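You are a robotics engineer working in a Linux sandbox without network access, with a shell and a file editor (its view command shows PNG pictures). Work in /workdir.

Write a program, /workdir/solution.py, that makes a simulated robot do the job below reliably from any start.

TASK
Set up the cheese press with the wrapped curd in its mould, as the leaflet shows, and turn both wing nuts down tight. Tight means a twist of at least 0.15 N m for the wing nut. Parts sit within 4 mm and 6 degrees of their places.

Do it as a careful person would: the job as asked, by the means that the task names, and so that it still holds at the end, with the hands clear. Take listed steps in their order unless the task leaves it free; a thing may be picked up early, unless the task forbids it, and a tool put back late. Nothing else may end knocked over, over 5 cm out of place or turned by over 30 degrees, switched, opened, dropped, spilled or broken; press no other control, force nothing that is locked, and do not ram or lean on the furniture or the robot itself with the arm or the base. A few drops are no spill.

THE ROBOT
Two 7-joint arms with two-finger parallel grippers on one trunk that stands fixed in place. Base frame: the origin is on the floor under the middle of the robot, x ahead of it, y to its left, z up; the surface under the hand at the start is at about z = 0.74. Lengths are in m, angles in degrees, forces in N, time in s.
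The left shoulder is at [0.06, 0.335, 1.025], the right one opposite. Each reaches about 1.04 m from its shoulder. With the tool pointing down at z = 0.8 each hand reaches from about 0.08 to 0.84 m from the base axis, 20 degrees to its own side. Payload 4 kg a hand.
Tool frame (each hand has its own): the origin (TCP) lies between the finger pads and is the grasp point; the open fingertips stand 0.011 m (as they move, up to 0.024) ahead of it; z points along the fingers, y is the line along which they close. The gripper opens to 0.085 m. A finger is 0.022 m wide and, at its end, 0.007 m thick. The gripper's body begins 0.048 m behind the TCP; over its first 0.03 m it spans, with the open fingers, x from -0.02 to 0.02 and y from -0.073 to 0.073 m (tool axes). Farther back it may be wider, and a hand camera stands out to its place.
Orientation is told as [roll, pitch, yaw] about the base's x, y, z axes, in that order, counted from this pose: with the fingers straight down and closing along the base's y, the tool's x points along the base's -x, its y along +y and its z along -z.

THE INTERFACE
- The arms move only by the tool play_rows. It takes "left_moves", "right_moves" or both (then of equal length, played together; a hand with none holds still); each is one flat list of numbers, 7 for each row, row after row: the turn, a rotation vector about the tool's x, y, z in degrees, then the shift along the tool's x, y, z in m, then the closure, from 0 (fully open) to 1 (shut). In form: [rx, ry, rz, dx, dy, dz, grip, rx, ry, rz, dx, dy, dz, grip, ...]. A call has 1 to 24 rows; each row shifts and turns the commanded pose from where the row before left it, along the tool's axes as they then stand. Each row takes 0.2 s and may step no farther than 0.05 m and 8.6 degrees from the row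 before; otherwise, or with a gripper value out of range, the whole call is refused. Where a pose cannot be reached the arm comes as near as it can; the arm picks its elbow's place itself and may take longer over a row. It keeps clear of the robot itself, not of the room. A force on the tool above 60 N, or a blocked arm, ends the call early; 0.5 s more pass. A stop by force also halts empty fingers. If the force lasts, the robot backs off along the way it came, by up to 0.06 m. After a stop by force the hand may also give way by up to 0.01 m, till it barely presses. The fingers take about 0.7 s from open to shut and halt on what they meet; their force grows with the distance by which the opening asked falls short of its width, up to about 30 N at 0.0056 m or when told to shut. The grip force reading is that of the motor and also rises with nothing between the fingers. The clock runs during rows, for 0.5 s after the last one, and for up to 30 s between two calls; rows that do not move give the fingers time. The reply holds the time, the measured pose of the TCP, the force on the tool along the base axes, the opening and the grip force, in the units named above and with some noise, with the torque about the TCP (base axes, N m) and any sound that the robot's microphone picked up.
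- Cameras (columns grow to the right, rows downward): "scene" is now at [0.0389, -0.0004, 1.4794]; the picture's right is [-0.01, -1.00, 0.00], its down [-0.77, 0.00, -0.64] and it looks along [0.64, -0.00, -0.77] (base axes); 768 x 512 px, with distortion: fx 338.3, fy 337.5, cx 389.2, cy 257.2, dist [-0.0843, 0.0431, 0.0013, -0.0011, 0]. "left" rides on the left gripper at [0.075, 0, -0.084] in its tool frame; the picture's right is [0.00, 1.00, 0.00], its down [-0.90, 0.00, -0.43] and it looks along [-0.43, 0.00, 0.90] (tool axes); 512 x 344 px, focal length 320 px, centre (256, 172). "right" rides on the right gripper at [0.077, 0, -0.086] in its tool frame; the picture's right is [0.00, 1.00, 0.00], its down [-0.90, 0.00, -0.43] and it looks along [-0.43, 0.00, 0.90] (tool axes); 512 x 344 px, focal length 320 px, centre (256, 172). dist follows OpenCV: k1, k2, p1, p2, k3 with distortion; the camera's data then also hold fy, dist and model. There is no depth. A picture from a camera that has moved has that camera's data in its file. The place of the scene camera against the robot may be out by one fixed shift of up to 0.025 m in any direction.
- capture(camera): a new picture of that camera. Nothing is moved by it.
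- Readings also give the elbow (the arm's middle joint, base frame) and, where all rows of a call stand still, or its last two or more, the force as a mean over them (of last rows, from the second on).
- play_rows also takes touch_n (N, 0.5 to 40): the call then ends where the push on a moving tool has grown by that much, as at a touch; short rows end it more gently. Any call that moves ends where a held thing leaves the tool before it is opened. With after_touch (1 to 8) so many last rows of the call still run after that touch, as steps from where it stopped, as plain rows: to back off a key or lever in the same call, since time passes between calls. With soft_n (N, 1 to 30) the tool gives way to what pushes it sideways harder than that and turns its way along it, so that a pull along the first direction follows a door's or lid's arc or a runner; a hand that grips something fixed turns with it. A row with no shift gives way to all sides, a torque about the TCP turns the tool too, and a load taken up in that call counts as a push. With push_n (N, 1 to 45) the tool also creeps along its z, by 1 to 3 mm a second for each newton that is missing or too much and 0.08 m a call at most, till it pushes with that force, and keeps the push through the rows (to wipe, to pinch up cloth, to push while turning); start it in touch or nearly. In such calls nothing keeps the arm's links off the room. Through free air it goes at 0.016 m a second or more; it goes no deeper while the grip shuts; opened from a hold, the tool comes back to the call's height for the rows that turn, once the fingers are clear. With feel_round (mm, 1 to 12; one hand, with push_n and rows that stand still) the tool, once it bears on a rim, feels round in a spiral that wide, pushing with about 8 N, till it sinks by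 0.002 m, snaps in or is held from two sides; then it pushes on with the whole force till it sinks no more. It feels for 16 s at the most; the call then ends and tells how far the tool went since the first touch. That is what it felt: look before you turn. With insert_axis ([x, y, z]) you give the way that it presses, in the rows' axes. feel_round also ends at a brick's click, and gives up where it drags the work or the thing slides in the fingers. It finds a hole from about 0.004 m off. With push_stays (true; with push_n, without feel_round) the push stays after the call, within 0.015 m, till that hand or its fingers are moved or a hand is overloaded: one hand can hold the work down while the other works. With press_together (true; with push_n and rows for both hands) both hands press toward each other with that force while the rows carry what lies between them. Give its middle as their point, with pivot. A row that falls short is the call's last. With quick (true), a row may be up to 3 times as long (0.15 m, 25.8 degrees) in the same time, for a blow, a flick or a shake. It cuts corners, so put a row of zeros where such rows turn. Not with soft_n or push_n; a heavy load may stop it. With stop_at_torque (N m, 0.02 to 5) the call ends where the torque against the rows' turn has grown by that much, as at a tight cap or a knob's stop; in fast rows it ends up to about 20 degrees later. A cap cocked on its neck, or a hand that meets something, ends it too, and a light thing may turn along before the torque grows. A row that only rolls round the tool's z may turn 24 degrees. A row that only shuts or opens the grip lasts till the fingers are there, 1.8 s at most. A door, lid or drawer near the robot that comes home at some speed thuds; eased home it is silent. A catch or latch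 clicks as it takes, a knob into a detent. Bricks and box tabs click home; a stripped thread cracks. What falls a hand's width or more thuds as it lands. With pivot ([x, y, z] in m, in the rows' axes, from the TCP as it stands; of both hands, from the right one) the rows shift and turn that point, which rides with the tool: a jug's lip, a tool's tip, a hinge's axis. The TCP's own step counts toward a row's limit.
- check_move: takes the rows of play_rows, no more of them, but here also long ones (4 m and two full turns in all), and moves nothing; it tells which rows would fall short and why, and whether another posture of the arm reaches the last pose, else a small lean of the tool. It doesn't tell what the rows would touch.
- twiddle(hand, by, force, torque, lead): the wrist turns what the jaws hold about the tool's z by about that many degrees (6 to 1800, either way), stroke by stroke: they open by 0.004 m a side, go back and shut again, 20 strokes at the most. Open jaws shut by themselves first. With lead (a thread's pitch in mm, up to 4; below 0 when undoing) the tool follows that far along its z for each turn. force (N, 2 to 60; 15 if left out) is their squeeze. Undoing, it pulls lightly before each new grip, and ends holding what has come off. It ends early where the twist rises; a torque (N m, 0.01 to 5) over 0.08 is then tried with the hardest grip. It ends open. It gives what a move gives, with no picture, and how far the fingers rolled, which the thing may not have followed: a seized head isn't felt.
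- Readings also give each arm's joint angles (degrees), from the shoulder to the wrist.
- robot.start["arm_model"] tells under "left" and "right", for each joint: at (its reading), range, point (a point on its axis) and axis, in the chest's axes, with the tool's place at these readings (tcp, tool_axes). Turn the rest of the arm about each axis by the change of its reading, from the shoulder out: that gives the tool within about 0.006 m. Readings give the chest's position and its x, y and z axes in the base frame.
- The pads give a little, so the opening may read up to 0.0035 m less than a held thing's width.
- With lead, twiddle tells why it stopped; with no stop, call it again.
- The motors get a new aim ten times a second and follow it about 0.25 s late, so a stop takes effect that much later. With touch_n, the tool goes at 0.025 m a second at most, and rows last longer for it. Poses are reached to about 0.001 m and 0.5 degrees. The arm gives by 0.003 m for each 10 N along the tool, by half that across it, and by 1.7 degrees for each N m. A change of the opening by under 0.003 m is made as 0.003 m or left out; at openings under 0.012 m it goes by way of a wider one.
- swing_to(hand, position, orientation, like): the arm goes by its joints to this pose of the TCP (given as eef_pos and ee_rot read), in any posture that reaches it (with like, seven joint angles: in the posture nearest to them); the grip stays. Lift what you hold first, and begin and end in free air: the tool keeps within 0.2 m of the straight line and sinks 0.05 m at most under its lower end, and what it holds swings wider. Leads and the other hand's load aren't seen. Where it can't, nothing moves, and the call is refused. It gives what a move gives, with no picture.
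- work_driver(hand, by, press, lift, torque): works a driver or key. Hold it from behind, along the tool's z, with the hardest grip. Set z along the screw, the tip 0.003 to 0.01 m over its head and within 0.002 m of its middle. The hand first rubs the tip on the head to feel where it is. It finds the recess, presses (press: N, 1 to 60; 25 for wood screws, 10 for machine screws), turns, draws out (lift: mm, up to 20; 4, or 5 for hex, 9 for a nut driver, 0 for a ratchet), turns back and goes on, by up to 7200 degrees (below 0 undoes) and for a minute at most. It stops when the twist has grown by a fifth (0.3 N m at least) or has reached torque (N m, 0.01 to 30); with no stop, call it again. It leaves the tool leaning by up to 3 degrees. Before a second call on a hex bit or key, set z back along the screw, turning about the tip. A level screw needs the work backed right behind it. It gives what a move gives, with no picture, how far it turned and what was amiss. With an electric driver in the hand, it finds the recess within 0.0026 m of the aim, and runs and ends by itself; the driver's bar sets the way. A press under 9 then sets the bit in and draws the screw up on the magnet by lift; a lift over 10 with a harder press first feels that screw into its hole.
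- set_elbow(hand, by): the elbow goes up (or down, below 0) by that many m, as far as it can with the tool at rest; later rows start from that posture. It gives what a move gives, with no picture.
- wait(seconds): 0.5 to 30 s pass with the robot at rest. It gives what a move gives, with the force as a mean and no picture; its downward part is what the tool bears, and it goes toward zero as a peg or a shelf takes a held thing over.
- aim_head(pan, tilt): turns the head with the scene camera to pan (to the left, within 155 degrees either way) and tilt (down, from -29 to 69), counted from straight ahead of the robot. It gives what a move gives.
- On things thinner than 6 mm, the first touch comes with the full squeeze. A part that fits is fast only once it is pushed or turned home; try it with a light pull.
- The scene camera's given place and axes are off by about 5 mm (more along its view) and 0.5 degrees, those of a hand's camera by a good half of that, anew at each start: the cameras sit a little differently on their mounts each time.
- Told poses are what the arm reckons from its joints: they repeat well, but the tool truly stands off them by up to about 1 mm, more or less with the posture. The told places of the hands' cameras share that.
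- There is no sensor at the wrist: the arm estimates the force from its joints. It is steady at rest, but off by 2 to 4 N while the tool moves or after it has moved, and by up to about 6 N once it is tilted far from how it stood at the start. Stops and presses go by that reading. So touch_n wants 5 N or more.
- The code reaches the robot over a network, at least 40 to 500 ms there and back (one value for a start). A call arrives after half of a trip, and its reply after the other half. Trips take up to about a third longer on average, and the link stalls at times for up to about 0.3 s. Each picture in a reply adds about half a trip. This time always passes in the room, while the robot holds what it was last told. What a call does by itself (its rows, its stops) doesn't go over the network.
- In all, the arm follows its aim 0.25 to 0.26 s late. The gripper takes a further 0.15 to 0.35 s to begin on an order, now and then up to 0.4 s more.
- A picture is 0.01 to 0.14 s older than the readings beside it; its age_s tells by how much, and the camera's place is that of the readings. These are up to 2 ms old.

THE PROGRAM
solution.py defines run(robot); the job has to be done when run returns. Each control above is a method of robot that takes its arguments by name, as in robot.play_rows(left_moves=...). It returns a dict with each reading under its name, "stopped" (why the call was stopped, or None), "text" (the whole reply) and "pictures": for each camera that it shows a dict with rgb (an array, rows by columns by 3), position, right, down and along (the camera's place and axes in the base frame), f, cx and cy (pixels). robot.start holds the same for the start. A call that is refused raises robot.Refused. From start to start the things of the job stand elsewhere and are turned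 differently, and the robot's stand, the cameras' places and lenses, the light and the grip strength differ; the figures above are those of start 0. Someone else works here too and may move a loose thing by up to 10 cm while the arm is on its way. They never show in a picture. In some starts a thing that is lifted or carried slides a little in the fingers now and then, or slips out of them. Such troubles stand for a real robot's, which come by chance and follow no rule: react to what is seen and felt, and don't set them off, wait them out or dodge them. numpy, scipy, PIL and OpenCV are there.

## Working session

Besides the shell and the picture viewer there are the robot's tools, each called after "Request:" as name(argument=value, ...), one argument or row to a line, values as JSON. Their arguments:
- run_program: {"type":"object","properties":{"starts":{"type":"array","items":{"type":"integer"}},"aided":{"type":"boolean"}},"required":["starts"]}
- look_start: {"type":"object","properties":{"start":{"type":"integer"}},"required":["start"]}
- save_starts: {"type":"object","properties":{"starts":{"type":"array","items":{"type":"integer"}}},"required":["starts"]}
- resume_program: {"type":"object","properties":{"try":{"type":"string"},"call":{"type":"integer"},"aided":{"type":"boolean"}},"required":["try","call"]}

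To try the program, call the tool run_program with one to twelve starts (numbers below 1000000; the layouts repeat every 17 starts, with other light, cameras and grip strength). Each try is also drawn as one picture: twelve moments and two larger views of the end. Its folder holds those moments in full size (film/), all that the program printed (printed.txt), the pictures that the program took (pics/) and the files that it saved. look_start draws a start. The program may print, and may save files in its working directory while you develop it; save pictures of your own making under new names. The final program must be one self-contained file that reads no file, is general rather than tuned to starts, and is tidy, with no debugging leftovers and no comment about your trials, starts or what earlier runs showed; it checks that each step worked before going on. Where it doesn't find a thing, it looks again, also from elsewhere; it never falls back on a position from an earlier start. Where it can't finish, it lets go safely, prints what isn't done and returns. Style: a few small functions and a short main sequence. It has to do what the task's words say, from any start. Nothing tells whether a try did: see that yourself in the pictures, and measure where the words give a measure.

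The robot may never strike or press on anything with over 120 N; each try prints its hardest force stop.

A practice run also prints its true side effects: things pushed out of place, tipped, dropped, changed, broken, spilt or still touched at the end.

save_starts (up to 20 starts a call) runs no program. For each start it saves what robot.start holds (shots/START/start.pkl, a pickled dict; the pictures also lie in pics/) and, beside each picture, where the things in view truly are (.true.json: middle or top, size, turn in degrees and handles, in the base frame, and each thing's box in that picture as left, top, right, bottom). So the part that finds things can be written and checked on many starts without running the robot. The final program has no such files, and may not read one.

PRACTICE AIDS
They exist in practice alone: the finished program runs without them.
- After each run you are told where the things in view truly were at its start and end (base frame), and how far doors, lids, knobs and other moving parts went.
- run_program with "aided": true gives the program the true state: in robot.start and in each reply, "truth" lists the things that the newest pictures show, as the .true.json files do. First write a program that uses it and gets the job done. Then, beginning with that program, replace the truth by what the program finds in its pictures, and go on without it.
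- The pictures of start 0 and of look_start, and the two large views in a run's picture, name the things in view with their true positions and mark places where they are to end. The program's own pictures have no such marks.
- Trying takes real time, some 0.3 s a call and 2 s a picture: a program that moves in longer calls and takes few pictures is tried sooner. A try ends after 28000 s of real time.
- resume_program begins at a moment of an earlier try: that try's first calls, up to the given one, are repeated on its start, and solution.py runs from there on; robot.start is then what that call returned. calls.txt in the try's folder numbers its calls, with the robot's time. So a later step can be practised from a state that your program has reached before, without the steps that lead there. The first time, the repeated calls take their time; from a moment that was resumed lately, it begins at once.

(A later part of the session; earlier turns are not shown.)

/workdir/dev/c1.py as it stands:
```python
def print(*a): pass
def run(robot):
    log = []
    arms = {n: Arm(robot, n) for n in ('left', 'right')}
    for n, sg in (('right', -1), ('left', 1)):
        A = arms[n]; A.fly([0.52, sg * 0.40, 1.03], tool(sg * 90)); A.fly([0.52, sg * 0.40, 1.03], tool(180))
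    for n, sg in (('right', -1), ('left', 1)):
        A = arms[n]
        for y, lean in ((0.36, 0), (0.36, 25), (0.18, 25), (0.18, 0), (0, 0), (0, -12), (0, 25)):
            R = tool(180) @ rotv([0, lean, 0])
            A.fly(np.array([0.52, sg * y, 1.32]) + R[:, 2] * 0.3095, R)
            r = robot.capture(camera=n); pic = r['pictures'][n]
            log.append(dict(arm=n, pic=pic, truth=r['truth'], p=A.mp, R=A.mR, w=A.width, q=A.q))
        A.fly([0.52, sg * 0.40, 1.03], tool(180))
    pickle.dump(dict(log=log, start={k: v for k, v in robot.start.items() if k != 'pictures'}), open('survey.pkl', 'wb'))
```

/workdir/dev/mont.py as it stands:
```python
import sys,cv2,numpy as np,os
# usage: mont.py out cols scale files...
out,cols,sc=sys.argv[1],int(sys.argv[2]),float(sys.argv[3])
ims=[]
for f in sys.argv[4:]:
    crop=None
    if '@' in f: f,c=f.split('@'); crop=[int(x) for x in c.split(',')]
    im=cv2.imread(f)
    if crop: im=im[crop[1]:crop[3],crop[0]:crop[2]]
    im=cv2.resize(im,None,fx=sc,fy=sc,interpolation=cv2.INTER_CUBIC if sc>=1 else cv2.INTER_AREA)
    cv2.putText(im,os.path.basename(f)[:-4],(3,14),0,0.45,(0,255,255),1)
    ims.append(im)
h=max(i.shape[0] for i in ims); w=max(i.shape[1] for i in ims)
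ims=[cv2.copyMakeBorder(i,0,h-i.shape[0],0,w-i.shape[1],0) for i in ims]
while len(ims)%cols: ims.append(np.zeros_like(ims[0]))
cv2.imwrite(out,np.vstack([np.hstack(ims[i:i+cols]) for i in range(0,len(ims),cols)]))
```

View /workdir/pics/m.png

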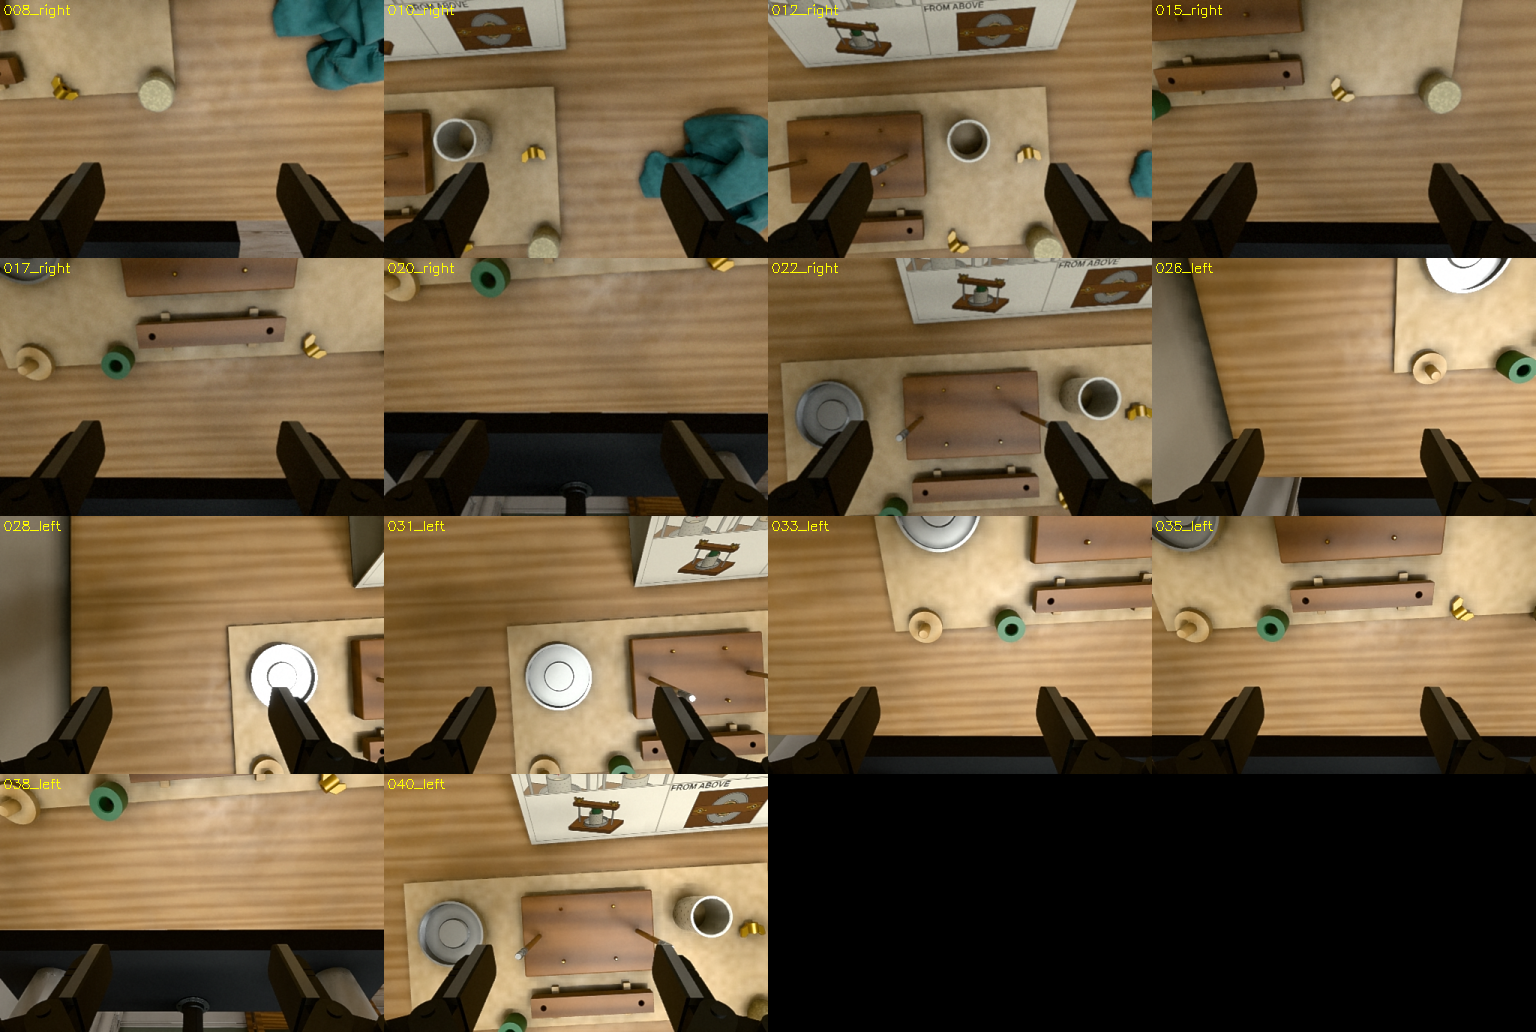

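```bash
cd /workdir; sed -i 's/((0.36, 0), (0.36, 25), (0.18, 25), (0.18, 0), (0, 0), (0, -12), (0, 25))/((0.34, 7), (0.34, 25), (0.17, 25), (0.17, 7), (0, 7), (0, 25))/' dev/c1.py; cat dev/base.py dev/c1.py > solution.py
```

```text
(no output)
```

Request:
run_program(
  starts=[1,2,3,4,5,6,7,8,9,10,11,12],
  aided=true,
)

```text
start 1: the program ran to its end; ended at 35 s after 30 calls; force stops 0; side effects: none; picture: runs/020_start1/film.png
truly, at the start (base frame, m): cheese press base middle [0.645, 0.103, 0.831], turned -89.0 degrees; drip dish middle [0.707, 0.36, 0.758], turned 73.0 degrees; cheese mould middle [0.661, -0.08, 0.782], turned 62.0 degrees; wrapped curd middle [0.719, -0.182, 0.769], turned -88.0 degrees; wooden follower middle [0.517, 0.371, 0.769], turned 6.0 degrees; push block middle [0.495, 0.275, 0.766], turned -171.0 degrees; pressing bar middle [0.53, 0.101, 0.768], turned -89.0 degrees; wing nut middle [0.433, -0.168, 0.749], turned 176.0 degrees; wing nut middle [0.53, -0.18, 0.758], turned 48.0 degrees; cheese press parts board middle [0.615, 0.102, 0.749], turned -89.0 degrees; teal t-shirt middle [0.609, -0.489, 0.775], its own corners (two of the hem, then the upper outer ends) [[0.633, -0.549, 0.741], [0.586, -0.499, 0.741], [0.619, -0.383, 0.741], [0.648, -0.465, 0.741]], the middle of its top edge [0.63, -0.473, 0.817], 17% lying open; cheese press leaflet middle [0.887, -0.03, 0.873], turned -96.0 degrees
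truly, at the end (base frame, m): cheese press base middle [0.645, 0.103, 0.831], turned -89.0 degrees; drip dish middle [0.707, 0.36, 0.758], turned 73.0 degrees; cheese mould middle [0.661, -0.08, 0.782], turned 62.0 degrees; wrapped curd middle [0.719, -0.182, 0.769], turned -88.0 degrees; wooden follower middle [0.517, 0.371, 0.769], turned 6.0 degrees; push block middle [0.495, 0.275, 0.766], turned -171.0 degrees; pressing bar middle [0.53, 0.101, 0.768], turned -89.0 degrees; wing nut middle [0.433, -0.168, 0.749], turned 176.0 degrees; wing nut middle [0.53, -0.18, 0.758], turned 48.0 degrees; teal t-shirt middle [0.609, -0.489, 0.775], its own corners (two of the hem, then the upper outer ends) [[0.633, -0.549, 0.741], [0.586, -0.499, 0.741], [0.619, -0.383, 0.741], [0.648, -0.465, 0.741]], the middle of its top edge [0.63, -0.473, 0.817], 17% lying open; cheese press parts board middle [0.615, 0.102, 0.749], turned -89.0 degrees

start 2: the program ran to its end; ended at 42 s after 30 calls; force stops 0; side effects: none; picture: runs/020_start2/film.png
truly, at the start (base frame, m): cheese press base middle [0.7, -0.001, 0.831], turned 96.0 degrees; drip dish middle [0.691, 0.235, 0.758], turned -35.0 degrees; cheese mould middle [0.712, -0.192, 0.782], turned 142.0 degrees; wrapped curd middle [0.654, -0.277, 0.769], turned -110.0 degrees; wooden follower middle [0.545, 0.323, 0.766], turned 73.0 degrees; push block middle [0.536, 0.155, 0.766], turned -16.0 degrees; pressing bar middle [0.525, 0.001, 0.768], turned -93.0 degrees; wing nut middle [0.423, -0.046, 0.749], turned 107.0 degrees; wing nut middle [0.496, -0.279, 0.758], turned 92.0 degrees; cheese press parts board middle [0.61, -0.003, 0.749], turned -93.0 degrees; teal t-shirt middle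 [0.608, -0.539, 0.775], its own corners (two of the hem, then the upper outer ends) [[0.633, -0.599, 0.741], [0.586, -0.549, 0.741], [0.619, -0.433, 0.741], [0.648, -0.515, 0.741]], the middle of its top edge [0.63, -0.523, 0.817], 17% lying open
truly, at the end (base frame, m): cheese press base middle [0.7, -0.001, 0.831], turned 96.0 degrees; drip dish middle [0.691, 0.235, 0.758], turned -35.0 degrees; cheese mould middle [0.712, -0.192, 0.782], turned 142.0 degrees; wrapped curd middle [0.654, -0.277, 0.769], turned -110.0 degrees; wooden follower middle [0.545, 0.323, 0.766], turned 73.0 degrees; push block middle [0.536, 0.155, 0.766], turned -16.0 degrees; pressing bar middle [0.525, 0.001, 0.768], turned -93.0 degrees; wing nut middle [0.423, -0.046, 0.749], turned 107.0 degrees; wing nut middle [0.496, -0.279, 0.758], turned 92.0 degrees; teal t-shirt middle [0.608, -0.539, 0.775], its own corners (two of the hem, then the upper outer ends) [[0.633, -0.599, 0.741], [0.586, -0.549, 0.741], [0.619, -0.433, 0.741], [0.648, -0.515, 0.741]], the middle of its top edge [0.63, -0.523, 0.817], 17% lying open

start 3: the program ran to its end; ended at 44 s after 30 calls; force stops 0; side effects: none; picture: runs/020_start3/film.png
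truly, at the start (base frame, m): cheese press base middle [0.63, 0.004, 0.831], turned -90.0 degrees; drip dish middle [0.702, 0.243, 0.758], turned 104.0 degrees; cheese mould middle [0.698, -0.174, 0.782], turned -170.0 degrees; wrapped curd middle [0.671, -0.301, 0.769], turned 43.0 degrees; wooden follower middle [0.504, 0.324, 0.766], turned 69.0 degrees; push block middle [0.492, 0.158, 0.766], turned -14.0 degrees; pressing bar middle [0.515, 0.003, 0.768], turned -90.0 degrees; wing nut middle [0.452, -0.103, 0.751], turned 74.0 degrees; wing nut middle [0.562, -0.27, 0.758], turned -80.0 degrees; cheese press parts board middle [0.6, 0.004, 0.749], turned -90.0 degrees
truly, at the end (base frame, m): cheese press base middle [0.63, 0.004, 0.831], turned -90.0 degrees; drip dish middle [0.702, 0.243, 0.758], turned 104.0 degrees; cheese mould middle [0.698, -0.174, 0.782], turned -170.0 degrees; wrapped curd middle [0.671, -0.301, 0.769], turned 43.0 degrees; wooden follower middle [0.504, 0.324, 0.766], turned 69.0 degrees; push block middle [0.492, 0.158, 0.766], turned -14.0 degrees; pressing bar middle [0.515, 0.003, 0.768], turned -90.0 degrees; wing nut middle [0.452, -0.103, 0.751], turned 74.0 degrees; wing nut middle [0.562, -0.27, 0.758], turned -80.0 degrees; teal t-shirt middle [0.608, -0.539, 0.775], its own corners (two of the hem, then the upper outer ends) [[0.633, -0.599, 0.741], [0.586, -0.549, 0.741], [0.619, -0.433, 0.741], [0.648, -0.515, 0.741]], the middle of its top edge [0.63, -0.523, 0.817], 17% lying open

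start 4: the program ran to its end; ended at 42 s after 30 calls; force stops 0; side effects: none; picture: runs/020_start4/film.png
truly, at the start (base frame, m): cheese press base middle [0.687, -0.097, 0.831], turned -88.0 degrees; drip dish middle [0.661, 0.198, 0.758], turned 54.0 degrees; cheese mould middle [0.724, -0.285, 0.782], turned -165.0 degrees; wrapped curd middle [0.544, -0.393, 0.769], turned -2.0 degrees; wooden follower middle [0.534, 0.144, 0.769], turned 169.0 degrees; push block middle [0.533, 0.057, 0.766], turned 63.0 degrees; pressing bar middle [0.572, -0.1, 0.768], turned -88.0 degrees; wing nut middle [0.478, -0.162, 0.749], turned 175.0 degrees; wing nut middle [0.755, -0.377, 0.758], turned -70.0 degrees; cheese press parts board middle [0.657, -0.097, 0.749], turned -88.0 degrees
truly, at the end (base frame, m): cheese press base middle [0.687, -0.097, 0.831], turned -88.0 degrees; drip dish middle [0.661, 0.198, 0.758], turned 54.0 degrees; cheese mould middle [0.724, -0.285, 0.782], turned -165.0 degrees; wrapped curd middle [0.544, -0.393, 0.769], turned -2.0 degrees; wooden follower middle [0.534, 0.144, 0.769], turned 169.0 degrees; push block middle [0.533, 0.057, 0.766], turned 63.0 degrees; pressing bar middle [0.572, -0.1, 0.768], turned -88.0 degrees; wing nut middle [0.478, -0.162, 0.749], turned 175.0 degrees; wing nut middle [0.755, -0.377, 0.758], turned -70.0 degrees; teal t-shirt middle [0.658, -0.639, 0.775], its own corners (two of the hem, then the upper outer ends) [[0.683, -0.699, 0.741], [0.636, -0.649, 0.741], [0.669, -0.533, 0.741], [0.698, -0.615, 0.741]], the middle of its top edge [0.68, -0.623, 0.817], 17% lying open; cheese press parts board middle [0.657, -0.097, 0.749], turned -88.0 degrees

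start 5: the program ran to its end; ended at 36 s after 30 calls; force stops 0; side effects: none; picture: runs/020_start5/film.png
truly, at the start (base frame, m): cheese press base middle [0.634, -0.074, 0.831], turned -91.0 degrees; drip dish middle [0.704, 0.194, 0.758], turned -22.0 degrees; cheese mould middle [0.693, -0.287, 0.782], turned 161.0 degrees; wrapped curd middle [0.596, -0.272, 0.769], turned -106.0 degrees; wooden follower middle [0.527, 0.173, 0.769], turned -71.0 degrees; push block middle [0.485, 0.075, 0.766], turned 25.0 degrees; pressing bar middle [0.519, -0.073, 0.768], turned -91.0 degrees; wing nut middle [0.486, -0.234, 0.758], turned 39.0 degrees; wing nut middle [0.463, -0.324, 0.749], turned 116.0 degrees; cheese press parts board middle [0.604, -0.074, 0.749], turned -91.0 degrees
truly, at the end (base frame, m): cheese press base middle [0.634, -0.074, 0.831], turned -91.0 degrees; drip dish middle [0.704, 0.194, 0.758], turned -22.0 degrees; cheese mould middle [0.693, -0.287, 0.782], turned 161.0 degrees; wrapped curd middle [0.596, -0.272, 0.769], turned -106.0 degrees; wooden follower middle [0.527, 0.173, 0.769], turned -71.0 degrees; push block middle [0.485, 0.075, 0.766], turned 25.0 degrees; pressing bar middle [0.519, -0.073, 0.768], turned -91.0 degrees; wing nut middle [0.486, -0.234, 0.758], turned 39.0 degrees; wing nut middle [0.463, -0.324, 0.749], turned 116.0 degrees; teal t-shirt middle [0.608, -0.639, 0.775], its own corners (two of the hem, then the upper outer ends) [[0.633, -0.699, 0.741], [0.586, -0.649, 0.741], [0.619, -0.533, 0.741], [0.648, -0.615, 0.741]], the middle of its top edge [0.63, -0.623, 0.817], 17% lying open; cheese press parts board middle [0.604, -0.074, 0.749], turned -91.0 degrees

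start 6: the program ran to its end; ended at 35 s after 30 calls; force stops 0; side effects: none; picture: runs/020_start6/film.png
truly, at the start (base frame, m): cheese press base middle [0.628, 0.028, 0.831], turned -90.0 degrees; drip dish middle [0.664, 0.292, 0.758], turned -72.0 degrees; cheese mould middle [0.727, -0.188, 0.782], turned -166.0 degrees; wrapped curd middle [0.631, -0.251, 0.769], turned -4.0 degrees; wooden follower middle [0.486, 0.312, 0.769], turned 163.0 degrees; push block middle [0.477, 0.211, 0.766], turned 139.0 degrees; pressing bar middle [0.513, 0.027, 0.768], turned -90.0 degrees; wing nut middle [0.56, -0.131, 0.758], turned 22.0 degrees; wing nut middle [0.553, -0.266, 0.758], turned -121.0 degrees; cheese press parts board middle [0.598, 0.027, 0.749], turned -90.0 degrees
truly, at the end (base frame, m): cheese press base middle [0.628, 0.028, 0.831], turned -90.0 degrees; drip dish middle [0.664, 0.292, 0.758], turned -72.0 degrees; cheese mould middle [0.727, -0.188, 0.782], turned -166.0 degrees; wrapped curd middle [0.631, -0.251, 0.769], turned -4.0 degrees; wooden follower middle [0.486, 0.312, 0.769], turned 163.0 degrees; push block middle [0.477, 0.211, 0.766], turned 139.0 degrees; pressing bar middle [0.513, 0.027, 0.768], turned -90.0 degrees; wing nut middle [0.56, -0.131, 0.758], turned 22.0 degrees; wing nut middle [0.553, -0.266, 0.758], turned -121.0 degrees; teal t-shirt middle [0.608, -0.539, 0.775], its own corners (two of the hem, then the upper outer ends) [[0.633, -0.599, 0.741], [0.586, -0.549, 0.741], [0.619, -0.433, 0.741], [0.648, -0.515, 0.741]], the middle of its top edge [0.63, -0.523, 0.817], 17% lying open

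start 7: the program ran to its end; ended at 38 s after 30 calls; force stops 0; side effects: none; picture: runs/020_start7/film.png
truly, at the start (base frame, m): cheese press base middle [0.656, -0.022, 0.83], turned 172.0 degrees; drip dish middle [0.65, 0.233, 0.758], turned -94.0 degrees; cheese mould middle [0.662, 0.099, 0.782], turned 98.0 degrees; wrapped curd middle [0.653, -0.294, 0.769], turned -27.0 degrees; wooden follower middle [0.543, 0.275, 0.769], turned -94.0 degrees; push block middle [0.472, 0.275, 0.763], turned 104.0 degrees; pressing bar middle [0.509, 0.017, 0.768], turned -94.0 degrees; wing nut middle [0.47, -0.116, 0.758], turned -81.0 degrees; wing nut middle [0.494, -0.289, 0.758], turned -120.0 degrees; cheese press parts board middle [0.594, 0.011, 0.749], turned -94.0 degrees
truly, at the end (base frame, m): cheese press base middle [0.656, -0.022, 0.83], turned 172.0 degrees; drip dish middle [0.65, 0.233, 0.758], turned -94.0 degrees; cheese mould middle [0.662, 0.099, 0.782], turned 98.0 degrees; wrapped curd middle [0.653, -0.294, 0.769], turned -27.0 degrees; wooden follower middle [0.543, 0.275, 0.769], turned -94.0 degrees; push block middle [0.472, 0.275, 0.763], turned 104.0 degrees; pressing bar middle [0.509, 0.017, 0.768], turned -94.0 degrees; wing nut middle [0.47, -0.116, 0.758], turned -81.0 degrees; wing nut middle [0.494, -0.289, 0.758], turned -120.0 degrees; teal t-shirt middle [0.608, -0.539, 0.775], its own corners (two of the hem, then the upper outer ends) [[0.633, -0.599, 0.741], [0.586, -0.549, 0.741], [0.619, -0.433, 0.741], [0.648, -0.515, 0.741]], the middle of its top edge [0.63, -0.523, 0.817], 17% lying open

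start 8: the program ran to its end; ended at 35 s after 30 calls; force stops 0; side effects: none; picture: runs/020_start8/film.png
truly, at the start (base frame, m): cheese press base middle [0.652, 0.063, 0.831], turned 83.0 degrees; drip dish middle [0.636, 0.278, 0.758], turned -168.0 degrees; cheese mould middle [0.735, -0.164, 0.782], turned -72.0 degrees; wrapped curd middle [0.492, -0.243, 0.769], turned -179.0 degrees; wooden follower middle [0.48, 0.313, 0.769], turned -155.0 degrees; push block middle [0.506, 0.221, 0.766], turned -26.0 degrees; pressing bar middle [0.512, 0.007, 0.768], turned -86.0 degrees; wing nut middle [0.463, -0.086, 0.75], turned -58.0 degrees; wing nut middle [0.731, -0.267, 0.758], turned -145.0 degrees; cheese press parts board middle [0.597, 0.014, 0.749], turned -86.0 degrees; teal t-shirt middle [0.608, -0.539, 0.775], its own corners (two of the hem, then the upper outer ends) [[0.633, -0.599, 0.741], [0.586, -0.549, 0.741], [0.619, -0.433, 0.741], [0.648, -0.515, 0.741]], the middle of its top edge [0.63, -0.523, 0.817], 17% lying open
truly, at the end (base frame, m): cheese press base middle [0.652, 0.063, 0.831], turned 83.0 degrees; drip dish middle [0.636, 0.278, 0.758], turned -168.0 degrees; cheese mould middle [0.735, -0.164, 0.782], turned -72.0 degrees; wrapped curd middle [0.492, -0.243, 0.769], turned -179.0 degrees; wooden follower middle [0.48, 0.313, 0.769], turned -155.0 degrees; push block middle [0.506, 0.221, 0.766], turned -26.0 degrees; pressing bar middle [0.512, 0.007, 0.768], turned -86.0 degrees; wing nut middle [0.463, -0.086, 0.75], turned -58.0 degrees; wing nut middle [0.731, -0.267, 0.758], turned -145.0 degrees; teal t-shirt middle [0.608, -0.539, 0.775], its own corners (two of the hem, then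 the upper outer ends) [[0.633, -0.599, 0.741], [0.586, -0.549, 0.741], [0.619, -0.433, 0.741], [0.648, -0.515, 0.741]], the middle of its top edge [0.63, -0.523, 0.817], 17% lying open

start 9: the program ran to its end; ended at 45 s after 30 calls; force stops 0; side effects: none; picture: runs/020_start9/film.png
truly, at the start (base frame, m): cheese press base middle [0.635, -0.04, 0.831], turned -90.0 degrees; drip dish middle [0.65, 0.245, 0.758], turned 127.0 degrees; cheese mould middle [0.653, -0.202, 0.782], turned -176.0 degrees; wrapped curd middle [0.677, -0.344, 0.769], turned -25.0 degrees; wooden follower middle [0.529, 0.12, 0.769], turned 169.0 degrees; push block middle [0.466, 0.257, 0.764], turned -6.0 degrees; pressing bar middle [0.52, -0.04, 0.768], turned -90.0 degrees; wing nut middle [0.456, -0.072, 0.749], turned 174.0 degrees; wing nut middle [0.583, -0.248, 0.758], turned 169.0 degrees; teal t-shirt middle [0.608, -0.589, 0.775], its own corners (two of the hem, then the upper outer ends) [[0.633, -0.649, 0.741], [0.586, -0.599, 0.741], [0.619, -0.483, 0.741], [0.648, -0.565, 0.741]], the middle of its top edge [0.63, -0.573, 0.817], 17% lying open; cheese press parts board middle [0.605, -0.04, 0.749], turned -90.0 degrees
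truly, at the end (base frame, m): cheese press base middle [0.635, -0.04, 0.831], turned -90.0 degrees; drip dish middle [0.65, 0.245, 0.758], turned 127.0 degrees; cheese mould middle [0.653, -0.202, 0.782], turned -176.0 degrees; wrapped curd middle [0.677, -0.344, 0.769], turned -25.0 degrees; wooden follower middle [0.529, 0.12, 0.769], turned 169.0 degrees; push block middle [0.466, 0.257, 0.764], turned -6.0 degrees; pressing bar middle [0.52, -0.04, 0.768], turned -90.0 degrees; wing nut middle [0.456, -0.072, 0.749], turned 174.0 degrees; wing nut middle [0.583, -0.248, 0.758], turned 169.0 degrees; teal t-shirt middle [0.608, -0.589, 0.775], its own corners (two of the hem, then the upper outer ends) [[0.633, -0.649, 0.741], [0.586, -0.599, 0.741], [0.619, -0.483, 0.741], [0.648, -0.565, 0.741]], the middle of its top edge [0.63, -0.573, 0.817], 17% lying open

start 10: the program ran to its end; ended at 42 s after 30 calls; force stops 0; side effects: none; picture: runs/020_start10/film.png
truly, at the start (base frame, m): cheese press base middle [0.633, 0.022, 0.831], turned 88.0 degrees; drip dish middle [0.674, 0.232, 0.758], turned 14.0 degrees; cheese mould middle [0.747, -0.18, 0.78], turned 160.0 degrees; wrapped curd middle [0.586, -0.201, 0.769], turned -134.0 degrees; wooden follower middle [0.518, 0.274, 0.769], turned -118.0 degrees; push block middle [0.509, 0.152, 0.766], turned 5.0 degrees; pressing bar middle [0.521, 0.006, 0.768], turned -91.0 degrees; wing nut middle [0.453, -0.074, 0.749], turned 35.0 degrees; wing nut middle [0.481, -0.281, 0.758], turned 122.0 degrees; teal t-shirt middle [0.608, -0.539, 0.775], its own corners (two of the hem, then the upper outer ends) [[0.633, -0.599, 0.741], [0.586, -0.549, 0.741], [0.619, -0.433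, 0.741], [0.648, -0.515, 0.741]], the middle of its top edge [0.63, -0.523, 0.817], 17% lying open; cheese press parts board middle [0.606, 0.006, 0.749], turned -91.0 degrees
truly, at the end (base frame, m): cheese press base middle [0.633, 0.022, 0.831], turned 88.0 degrees; drip dish middle [0.674, 0.232, 0.758], turned 14.0 degrees; cheese mould middle [0.747, -0.18, 0.78], turned 160.0 degrees; wrapped curd middle [0.586, -0.201, 0.769], turned -134.0 degrees; wooden follower middle [0.518, 0.274, 0.769], turned -118.0 degrees; push block middle [0.509, 0.152, 0.766], turned 5.0 degrees; pressing bar middle [0.521, 0.006, 0.768], turned -91.0 degrees; wing nut middle [0.453, -0.074, 0.749], turned 35.0 degrees; wing nut middle [0.481, -0.281, 0.758], turned 122.0 degrees; teal t-shirt middle [0.608, -0.539, 0.775], its own corners (two of the hem, then the upper outer ends) [[0.633, -0.599, 0.741], [0.586, -0.549, 0.741], [0.619, -0.433, 0.741], [0.648, -0.515, 0.741]], the middle of its top edge [0.63, -0.523, 0.817], 17% lying open

start 11: the program ran to its end; ended at 34 s after 30 calls; force stops 0; side effects: none; picture: runs/020_start11/film.png
truly, at the start (base frame, m): cheese press base middle [0.685, -0.04, 0.831], turned -90.0 degrees; drip dish middle [0.731, 0.231, 0.758], turned -46.0 degrees; cheese mould middle [0.798, -0.22, 0.78], turned 43.0 degrees; wrapped curd middle [0.533, -0.308, 0.769], turned -166.0 degrees; wooden follower middle [0.557, 0.246, 0.769], turned 9.0 degrees; push block middle [0.54, 0.13, 0.766], turned -111.0 degrees; pressing bar middle [0.57, -0.04, 0.768], turned -90.0 degrees; wing nut middle [0.532, -0.206, 0.758], turned 170.0 degrees; wing nut middle [0.641, -0.193, 0.758], turned -113.0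 degrees; cheese press parts board middle [0.655, -0.04, 0.749], turned -90.0 degrees
truly, at the end (base frame, m): cheese press base middle [0.685, -0.04, 0.831], turned -90.0 degrees; drip dish middle [0.731, 0.231, 0.758], turned -46.0 degrees; cheese mould middle [0.798, -0.22, 0.78], turned 43.0 degrees; wrapped curd middle [0.533, -0.308, 0.769], turned -166.0 degrees; wooden follower middle [0.557, 0.246, 0.769], turned 9.0 degrees; push block middle [0.54, 0.13, 0.766], turned -111.0 degrees; pressing bar middle [0.57, -0.04, 0.768], turned -90.0 degrees; wing nut middle [0.532, -0.206, 0.758], turned 170.0 degrees; wing nut middle [0.641, -0.193, 0.758], turned -113.0 degrees; teal t-shirt middle [0.658, -0.589, 0.775], its own corners (two of the hem, then the upper outer ends) [[0.683, -0.649, 0.741], [0.636, -0.599, 0.741], [0.669, -0.483, 0.741], [0.698, -0.565, 0.741]], the middle of its top edge [0.68, -0.573, 0.817], 17% lying open

start 12: the program ran to its end; ended at 39 s after 30 calls; force stops 0; side effects: none; picture: runs/020_start12/film.png
truly, at the start (base frame, m): cheese press base middle [0.683, 0.055, 0.831], turned 98.0 degrees; drip dish middle [0.662, 0.278, 0.758], turned -99.0 degrees; cheese mould middle [0.694, -0.184, 0.782], turned -96.0 degrees; wrapped curd middle [0.636, -0.35, 0.766], turned -82.0 degrees; wooden follower middle [0.472, 0.234, 0.766], turned -53.0 degrees; push block middle [0.533, 0.114, 0.766], turned 32.0 degrees; pressing bar middle [0.525, -0.025, 0.768], turned -91.0 degrees; wing nut middle [0.424, -0.182, 0.749], turned -135.0 degrees; wing nut middle [0.531, -0.318, 0.758], turned -56.0 degrees; cheese press parts board middle [0.61, -0.026, 0.749], turned -91.0 degrees
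truly, at the end (base frame, m): cheese press base middle [0.683, 0.055, 0.831], turned 98.0 degrees; drip dish middle [0.662, 0.278, 0.758], turned -99.0 degrees; cheese mould middle [0.694, -0.184, 0.782], turned -96.0 degrees; wrapped curd middle [0.636, -0.35, 0.766], turned -82.0 degrees; wooden follower middle [0.472, 0.234, 0.766], turned -53.0 degrees; push block middle [0.533, 0.114, 0.766], turned 32.0 degrees; pressing bar middle [0.525, -0.025, 0.768], turned -91.0 degrees; wing nut middle [0.424, -0.182, 0.749], turned -135.0 degrees; wing nut middle [0.531, -0.318, 0.758], turned -56.0 degrees; teal t-shirt middle [0.608, -0.589, 0.775], its own corners (two of the hem, then the upper outer ends) [[0.633, -0.649, 0.741], [0.586, -0.599, 0.741], [0.619, -0.483, 0.741], [0.648, -0.565, 0.741]], the middle of its top edge [0.63, -0.573, 0.817], 17% lying open
```

Request:
run_program(
  starts=[13,14,15,16],
  aided=true,
)

```text
start 13: the program ran to its end; ended at 34 s after 30 calls; force stops 0; side effects: none; picture: runs/021_start13/film.png
truly, at the start (base frame, m): cheese press base middle [0.699, 0.114, 0.831], turned -91.0 degrees; drip dish middle [0.708, 0.434, 0.757], turned 118.0 degrees; cheese mould middle [0.742, -0.052, 0.782], turned 30.0 degrees; wrapped curd middle [0.631, -0.204, 0.767], turned 165.0 degrees; wooden follower middle [0.566, 0.372, 0.769], turned -14.0 degrees; push block middle [0.552, 0.282, 0.766], turned -69.0 degrees; pressing bar middle [0.584, 0.115, 0.768], turned -91.0 degrees; wing nut middle [0.497, -0.057, 0.749], turned 109.0 degrees; wing nut middle [0.57, -0.154, 0.758], turned -73.0 degrees; cheese press parts board middle [0.669, 0.114, 0.749], turned -91.0 degrees
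truly, at the end (base frame, m): cheese press base middle [0.699, 0.114, 0.831], turned -91.0 degrees; drip dish middle [0.708, 0.434, 0.757], turned 118.0 degrees; cheese mould middle [0.742, -0.052, 0.782], turned 30.0 degrees; wrapped curd middle [0.631, -0.204, 0.767], turned 165.0 degrees; wooden follower middle [0.566, 0.372, 0.769], turned -14.0 degrees; push block middle [0.552, 0.282, 0.766], turned -69.0 degrees; pressing bar middle [0.584, 0.115, 0.768], turned -91.0 degrees; wing nut middle [0.497, -0.057, 0.749], turned 109.0 degrees; wing nut middle [0.57, -0.154, 0.758], turned -73.0 degrees; teal t-shirt middle [0.659, -0.439, 0.775], its own corners (two of the hem, then the upper outer ends) [[0.683, -0.499, 0.741], [0.636, -0.449, 0.741], [0.669, -0.333, 0.741], [0.698, -0.415, 0.741]], the middle of its top edge [0.68, -0.423, 0.817], 17% lying open; cheese press parts board middle [0.669, 0.114, 0.749], turned -91.0 degrees

start 14: the program ran to its end; ended at 37 s after 30 calls; force stops 0; side effects: none; picture: runs/021_start14/film.png
truly, at the start (base frame, m): cheese press base middle [0.715, -0.031, 0.831], turned -168.0 degrees; drip dish middle [0.733, 0.262, 0.758], turned 144.0 degrees; cheese mould middle [0.728, -0.188, 0.782], turned 86.0 degrees; wrapped curd middle [0.643, -0.272, 0.769], turned -178.0 degrees; wooden follower middle [0.585, 0.278, 0.767], turned 152.0 degrees; push block middle [0.514, 0.127, 0.763], turned 106.0 degrees; pressing bar middle [0.57, -0.04, 0.768], turned -90.0 degrees; wing nut middle [0.492, -0.144, 0.749], turned 106.0 degrees; wing nut middle [0.755, -0.286, 0.758], turned 4.0 degrees; cheese press parts board middle [0.655, -0.04, 0.749], turned -90.0 degrees
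truly, at the end (base frame, m): cheese press base middle [0.715, -0.031, 0.831], turned -168.0 degrees; drip dish middle [0.733, 0.262, 0.758], turned 144.0 degrees; cheese mould middle [0.728, -0.188, 0.782], turned 86.0 degrees; wrapped curd middle [0.643, -0.272, 0.769], turned -178.0 degrees; wooden follower middle [0.585, 0.278, 0.767], turned 152.0 degrees; push block middle [0.514, 0.127, 0.763], turned 106.0 degrees; pressing bar middle [0.57, -0.04, 0.768], turned -90.0 degrees; wing nut middle [0.492, -0.144, 0.749], turned 106.0 degrees; wing nut middle [0.755, -0.286, 0.758], turned 4.0 degrees; teal t-shirt middle [0.658, -0.589, 0.775], its own corners (two of the hem, then the upper outer ends) [[0.683, -0.649, 0.741], [0.636, -0.599, 0.741], [0.669, -0.483, 0.741], [0.698, -0.565, 0.741]], the middle of its top edge [0.68, -0.573, 0.817], 17% lying open

start 15: the program ran to its end; ended at 36 s after 30 calls; force stops 0; side effects: none; picture: runs/021_start15/film.png
truly, at the start (base frame, m): cheese press base middle [0.723, -0.053, 0.831], turned -81.0 degrees; drip dish middle [0.727, 0.21, 0.758], turned -24.0 degrees; cheese mould middle [0.777, -0.242, 0.782], turned 92.0 degrees; wrapped curd middle [0.617, -0.336, 0.769], turned -145.0 degrees; wooden follower middle [0.523, 0.214, 0.766], turned -142.0 degrees; push block middle [0.607, 0.19, 0.766], turned -47.0 degrees; pressing bar middle [0.577, -0.033, 0.768], turned -91.0 degrees; wing nut middle [0.554, -0.191, 0.758], turned 81.0 degrees; wing nut middle [0.516, -0.304, 0.749], turned 10.0 degrees; cheese press parts board middle [0.662, -0.034, 0.749], turned -91.0 degrees
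truly, at the end (base frame, m): cheese press base middle [0.723, -0.053, 0.831], turned -81.0 degrees; drip dish middle [0.727, 0.21, 0.758], turned -24.0 degrees; cheese mould middle [0.777, -0.242, 0.782], turned 92.0 degrees; wrapped curd middle [0.617, -0.336, 0.769], turned -145.0 degrees; wooden follower middle [0.523, 0.214, 0.766], turned -142.0 degrees; push block middle [0.607, 0.19, 0.766], turned -47.0 degrees; pressing bar middle [0.577, -0.033, 0.768], turned -91.0 degrees; wing nut middle [0.554, -0.191, 0.758], turned 81.0 degrees; wing nut middle [0.516, -0.304, 0.749], turned 10.0 degrees; teal t-shirt middle [0.658, -0.589, 0.775], its own corners (two of the hem, then the upper outer ends) [[0.683, -0.649, 0.741], [0.636, -0.599, 0.741], [0.669, -0.483, 0.741], [0.698, -0.565, 0.741]], the middle of its top edge [0.68, -0.573, 0.817], 17% lying open

start 16: the program ran to its end; ended at 39 s after 30 calls; force stops 0; side effects: none; picture: runs/021_start16/film.png
truly, at the start (base frame, m): cheese press base middle [0.685, 0.01, 0.831], turned -90.0 degrees; drip dish middle [0.704, 0.287, 0.758], turned 5.0 degrees; cheese mould middle [0.805, -0.204, 0.778], turned 80.0 degrees; wrapped curd middle [0.678, -0.242, 0.769], turned -76.0 degrees; wooden follower middle [0.597, 0.3, 0.769], turned -177.0 degrees; push block middle [0.55, 0.19, 0.766], turned 22.0 degrees; pressing bar middle [0.57, 0.01, 0.768], turned -90.0 degrees; wing nut middle [0.627, -0.177, 0.758], turned 102.0 degrees; wing nut middle [0.755, -0.275, 0.758], turned -37.0 degrees; cheese press parts board middle [0.655, 0.01, 0.749], turned -90.0 degrees
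truly, at the end (base frame, m): cheese press base middle [0.685, 0.01, 0.831], turned -90.0 degrees; drip dish middle [0.704, 0.287, 0.758], turned 5.0 degrees; cheese mould middle [0.805, -0.204, 0.778], turned 80.0 degrees; wrapped curd middle [0.678, -0.242, 0.769], turned -76.0 degrees; wooden follower middle [0.597, 0.3, 0.769], turned -177.0 degrees; push block middle [0.55, 0.19, 0.766], turned 22.0 degrees; pressing bar middle [0.57, 0.01, 0.768], turned -90.0 degrees; wing nut middle [0.627, -0.177, 0.758], turned 102.0 degrees; wing nut middle [0.755, -0.275, 0.758], turned -37.0 degrees; teal t-shirt middle [0.658, -0.539, 0.775], its own corners (two of the hem, then the upper outer ends) [[0.683, -0.599, 0.741], [0.636, -0.549, 0.741], [0.669, -0.433, 0.741], [0.698, -0.515, 0.741]], the middle of its top edge [0.68, -0.523, 0.817], 17% lying open
```

```bash
cd /workdir; mkdir -p data; for d in runs/019_start0 runs/020_* runs/021_*; do cp $d/survey.pkl data/survey_${d##*start}.pkl; done; ls data
```

```text
survey_0.pkl
survey_1.pkl
survey_10.pkl
survey_11.pkl
survey_12.pkl
survey_13.pkl
survey_14.pkl
survey_15.pkl
survey_16.pkl
survey_2.pkl
survey_3.pkl
survey_4.pkl
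survey_5.pkl
survey_6.pkl
survey_7.pkl
survey_8.pkl
survey_9.pkl
```

```bash
cd /workdir; ls runs/008_start0/pics/*right.png runs/009_start0/pics/*right.png runs/007_start0/pics/*t.png runs/005_start0/pics/*t.png runs/006_start0/pics/*t.png | sed 's/runs.//; s/_start0.pics//' | tr '\n' ' '; python dev/mont.py pics/m.png 4 1.6 $(for f in $(ls runs/008_start0/pics/*right.png | tail -7) $(ls runs/009_start0/pics/*right.png | tail -5); do echo $f@136,70,376,270; done)
```

```text
005/000_left.png 005/000_right.png 005/016_right.png 005/018_right.png 005/023_right.png 005/034_left.png 005/036_left.png 005/039_left.png 005/041_left.png 005/044_left.png 005/046_left.png 005/048_left.png 005/051_left.png 005/053_left.png 005/057_right.png 005/059_right.png 005/062_right.png 005/064_right.png 005/067_right.png 005/069_right.png 005/071_right.png 005/074_right.png 005/076_right.png 006/086_left.png 006/090_left.png 006/094_left.png 006/098_left.png 006/101_left.png 006/104_left.png 006/113_right.png 006/119_right.png 006/123_right.png 006/125_right.png 006/127_right.png 006/131_right.png 006/138_right.png 006/146_right.png 006/150_right.png 006/154_right.png 006/157_right.png 006/160_right.png 006/168_left.png 006/173_left.png 006/176_left.png 006/180_left.png 006/183_left.png 006/186_left.png 006/193_left.png 006/199_left.png 006/202_left.png 006/206_left.png 006/208_left.png 006/212_left.png 006/220_left.png 006/223_left.png 006/227_left.png 006/231_left.png 006/233_left.png 007/139_right.png 007/154_right.png 007/159_right.png 007/163_right.png 007/166_right.png 007/170_right.png 007/183_left.png 007/186_left.png 007/190_left.png 007/192_left.png 007/196_left.png 007/207_left.png 007/211_left.png 007/214_left.png 007/216_left.png 007/219_left.png 007/228_left.png 007/232_left.png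 007/236_left.png 007/238_left.png 007/241_left.png 008/258_right.png 008/260_right.png 008/262_right.png 008/264_right.png 008/267_right.png 008/272_right.png 008/274_right.png 008/277_right.png 008/283_right.png 008/287_right.png 008/290_right.png 008/294_right.png 009/269_right.png 009/273_right.png 009/276_right.png 009/280_right.png 009/283_right.png 009/285_right.png 009/287_right.png 009/289_right.png 009/292_right.png 
```

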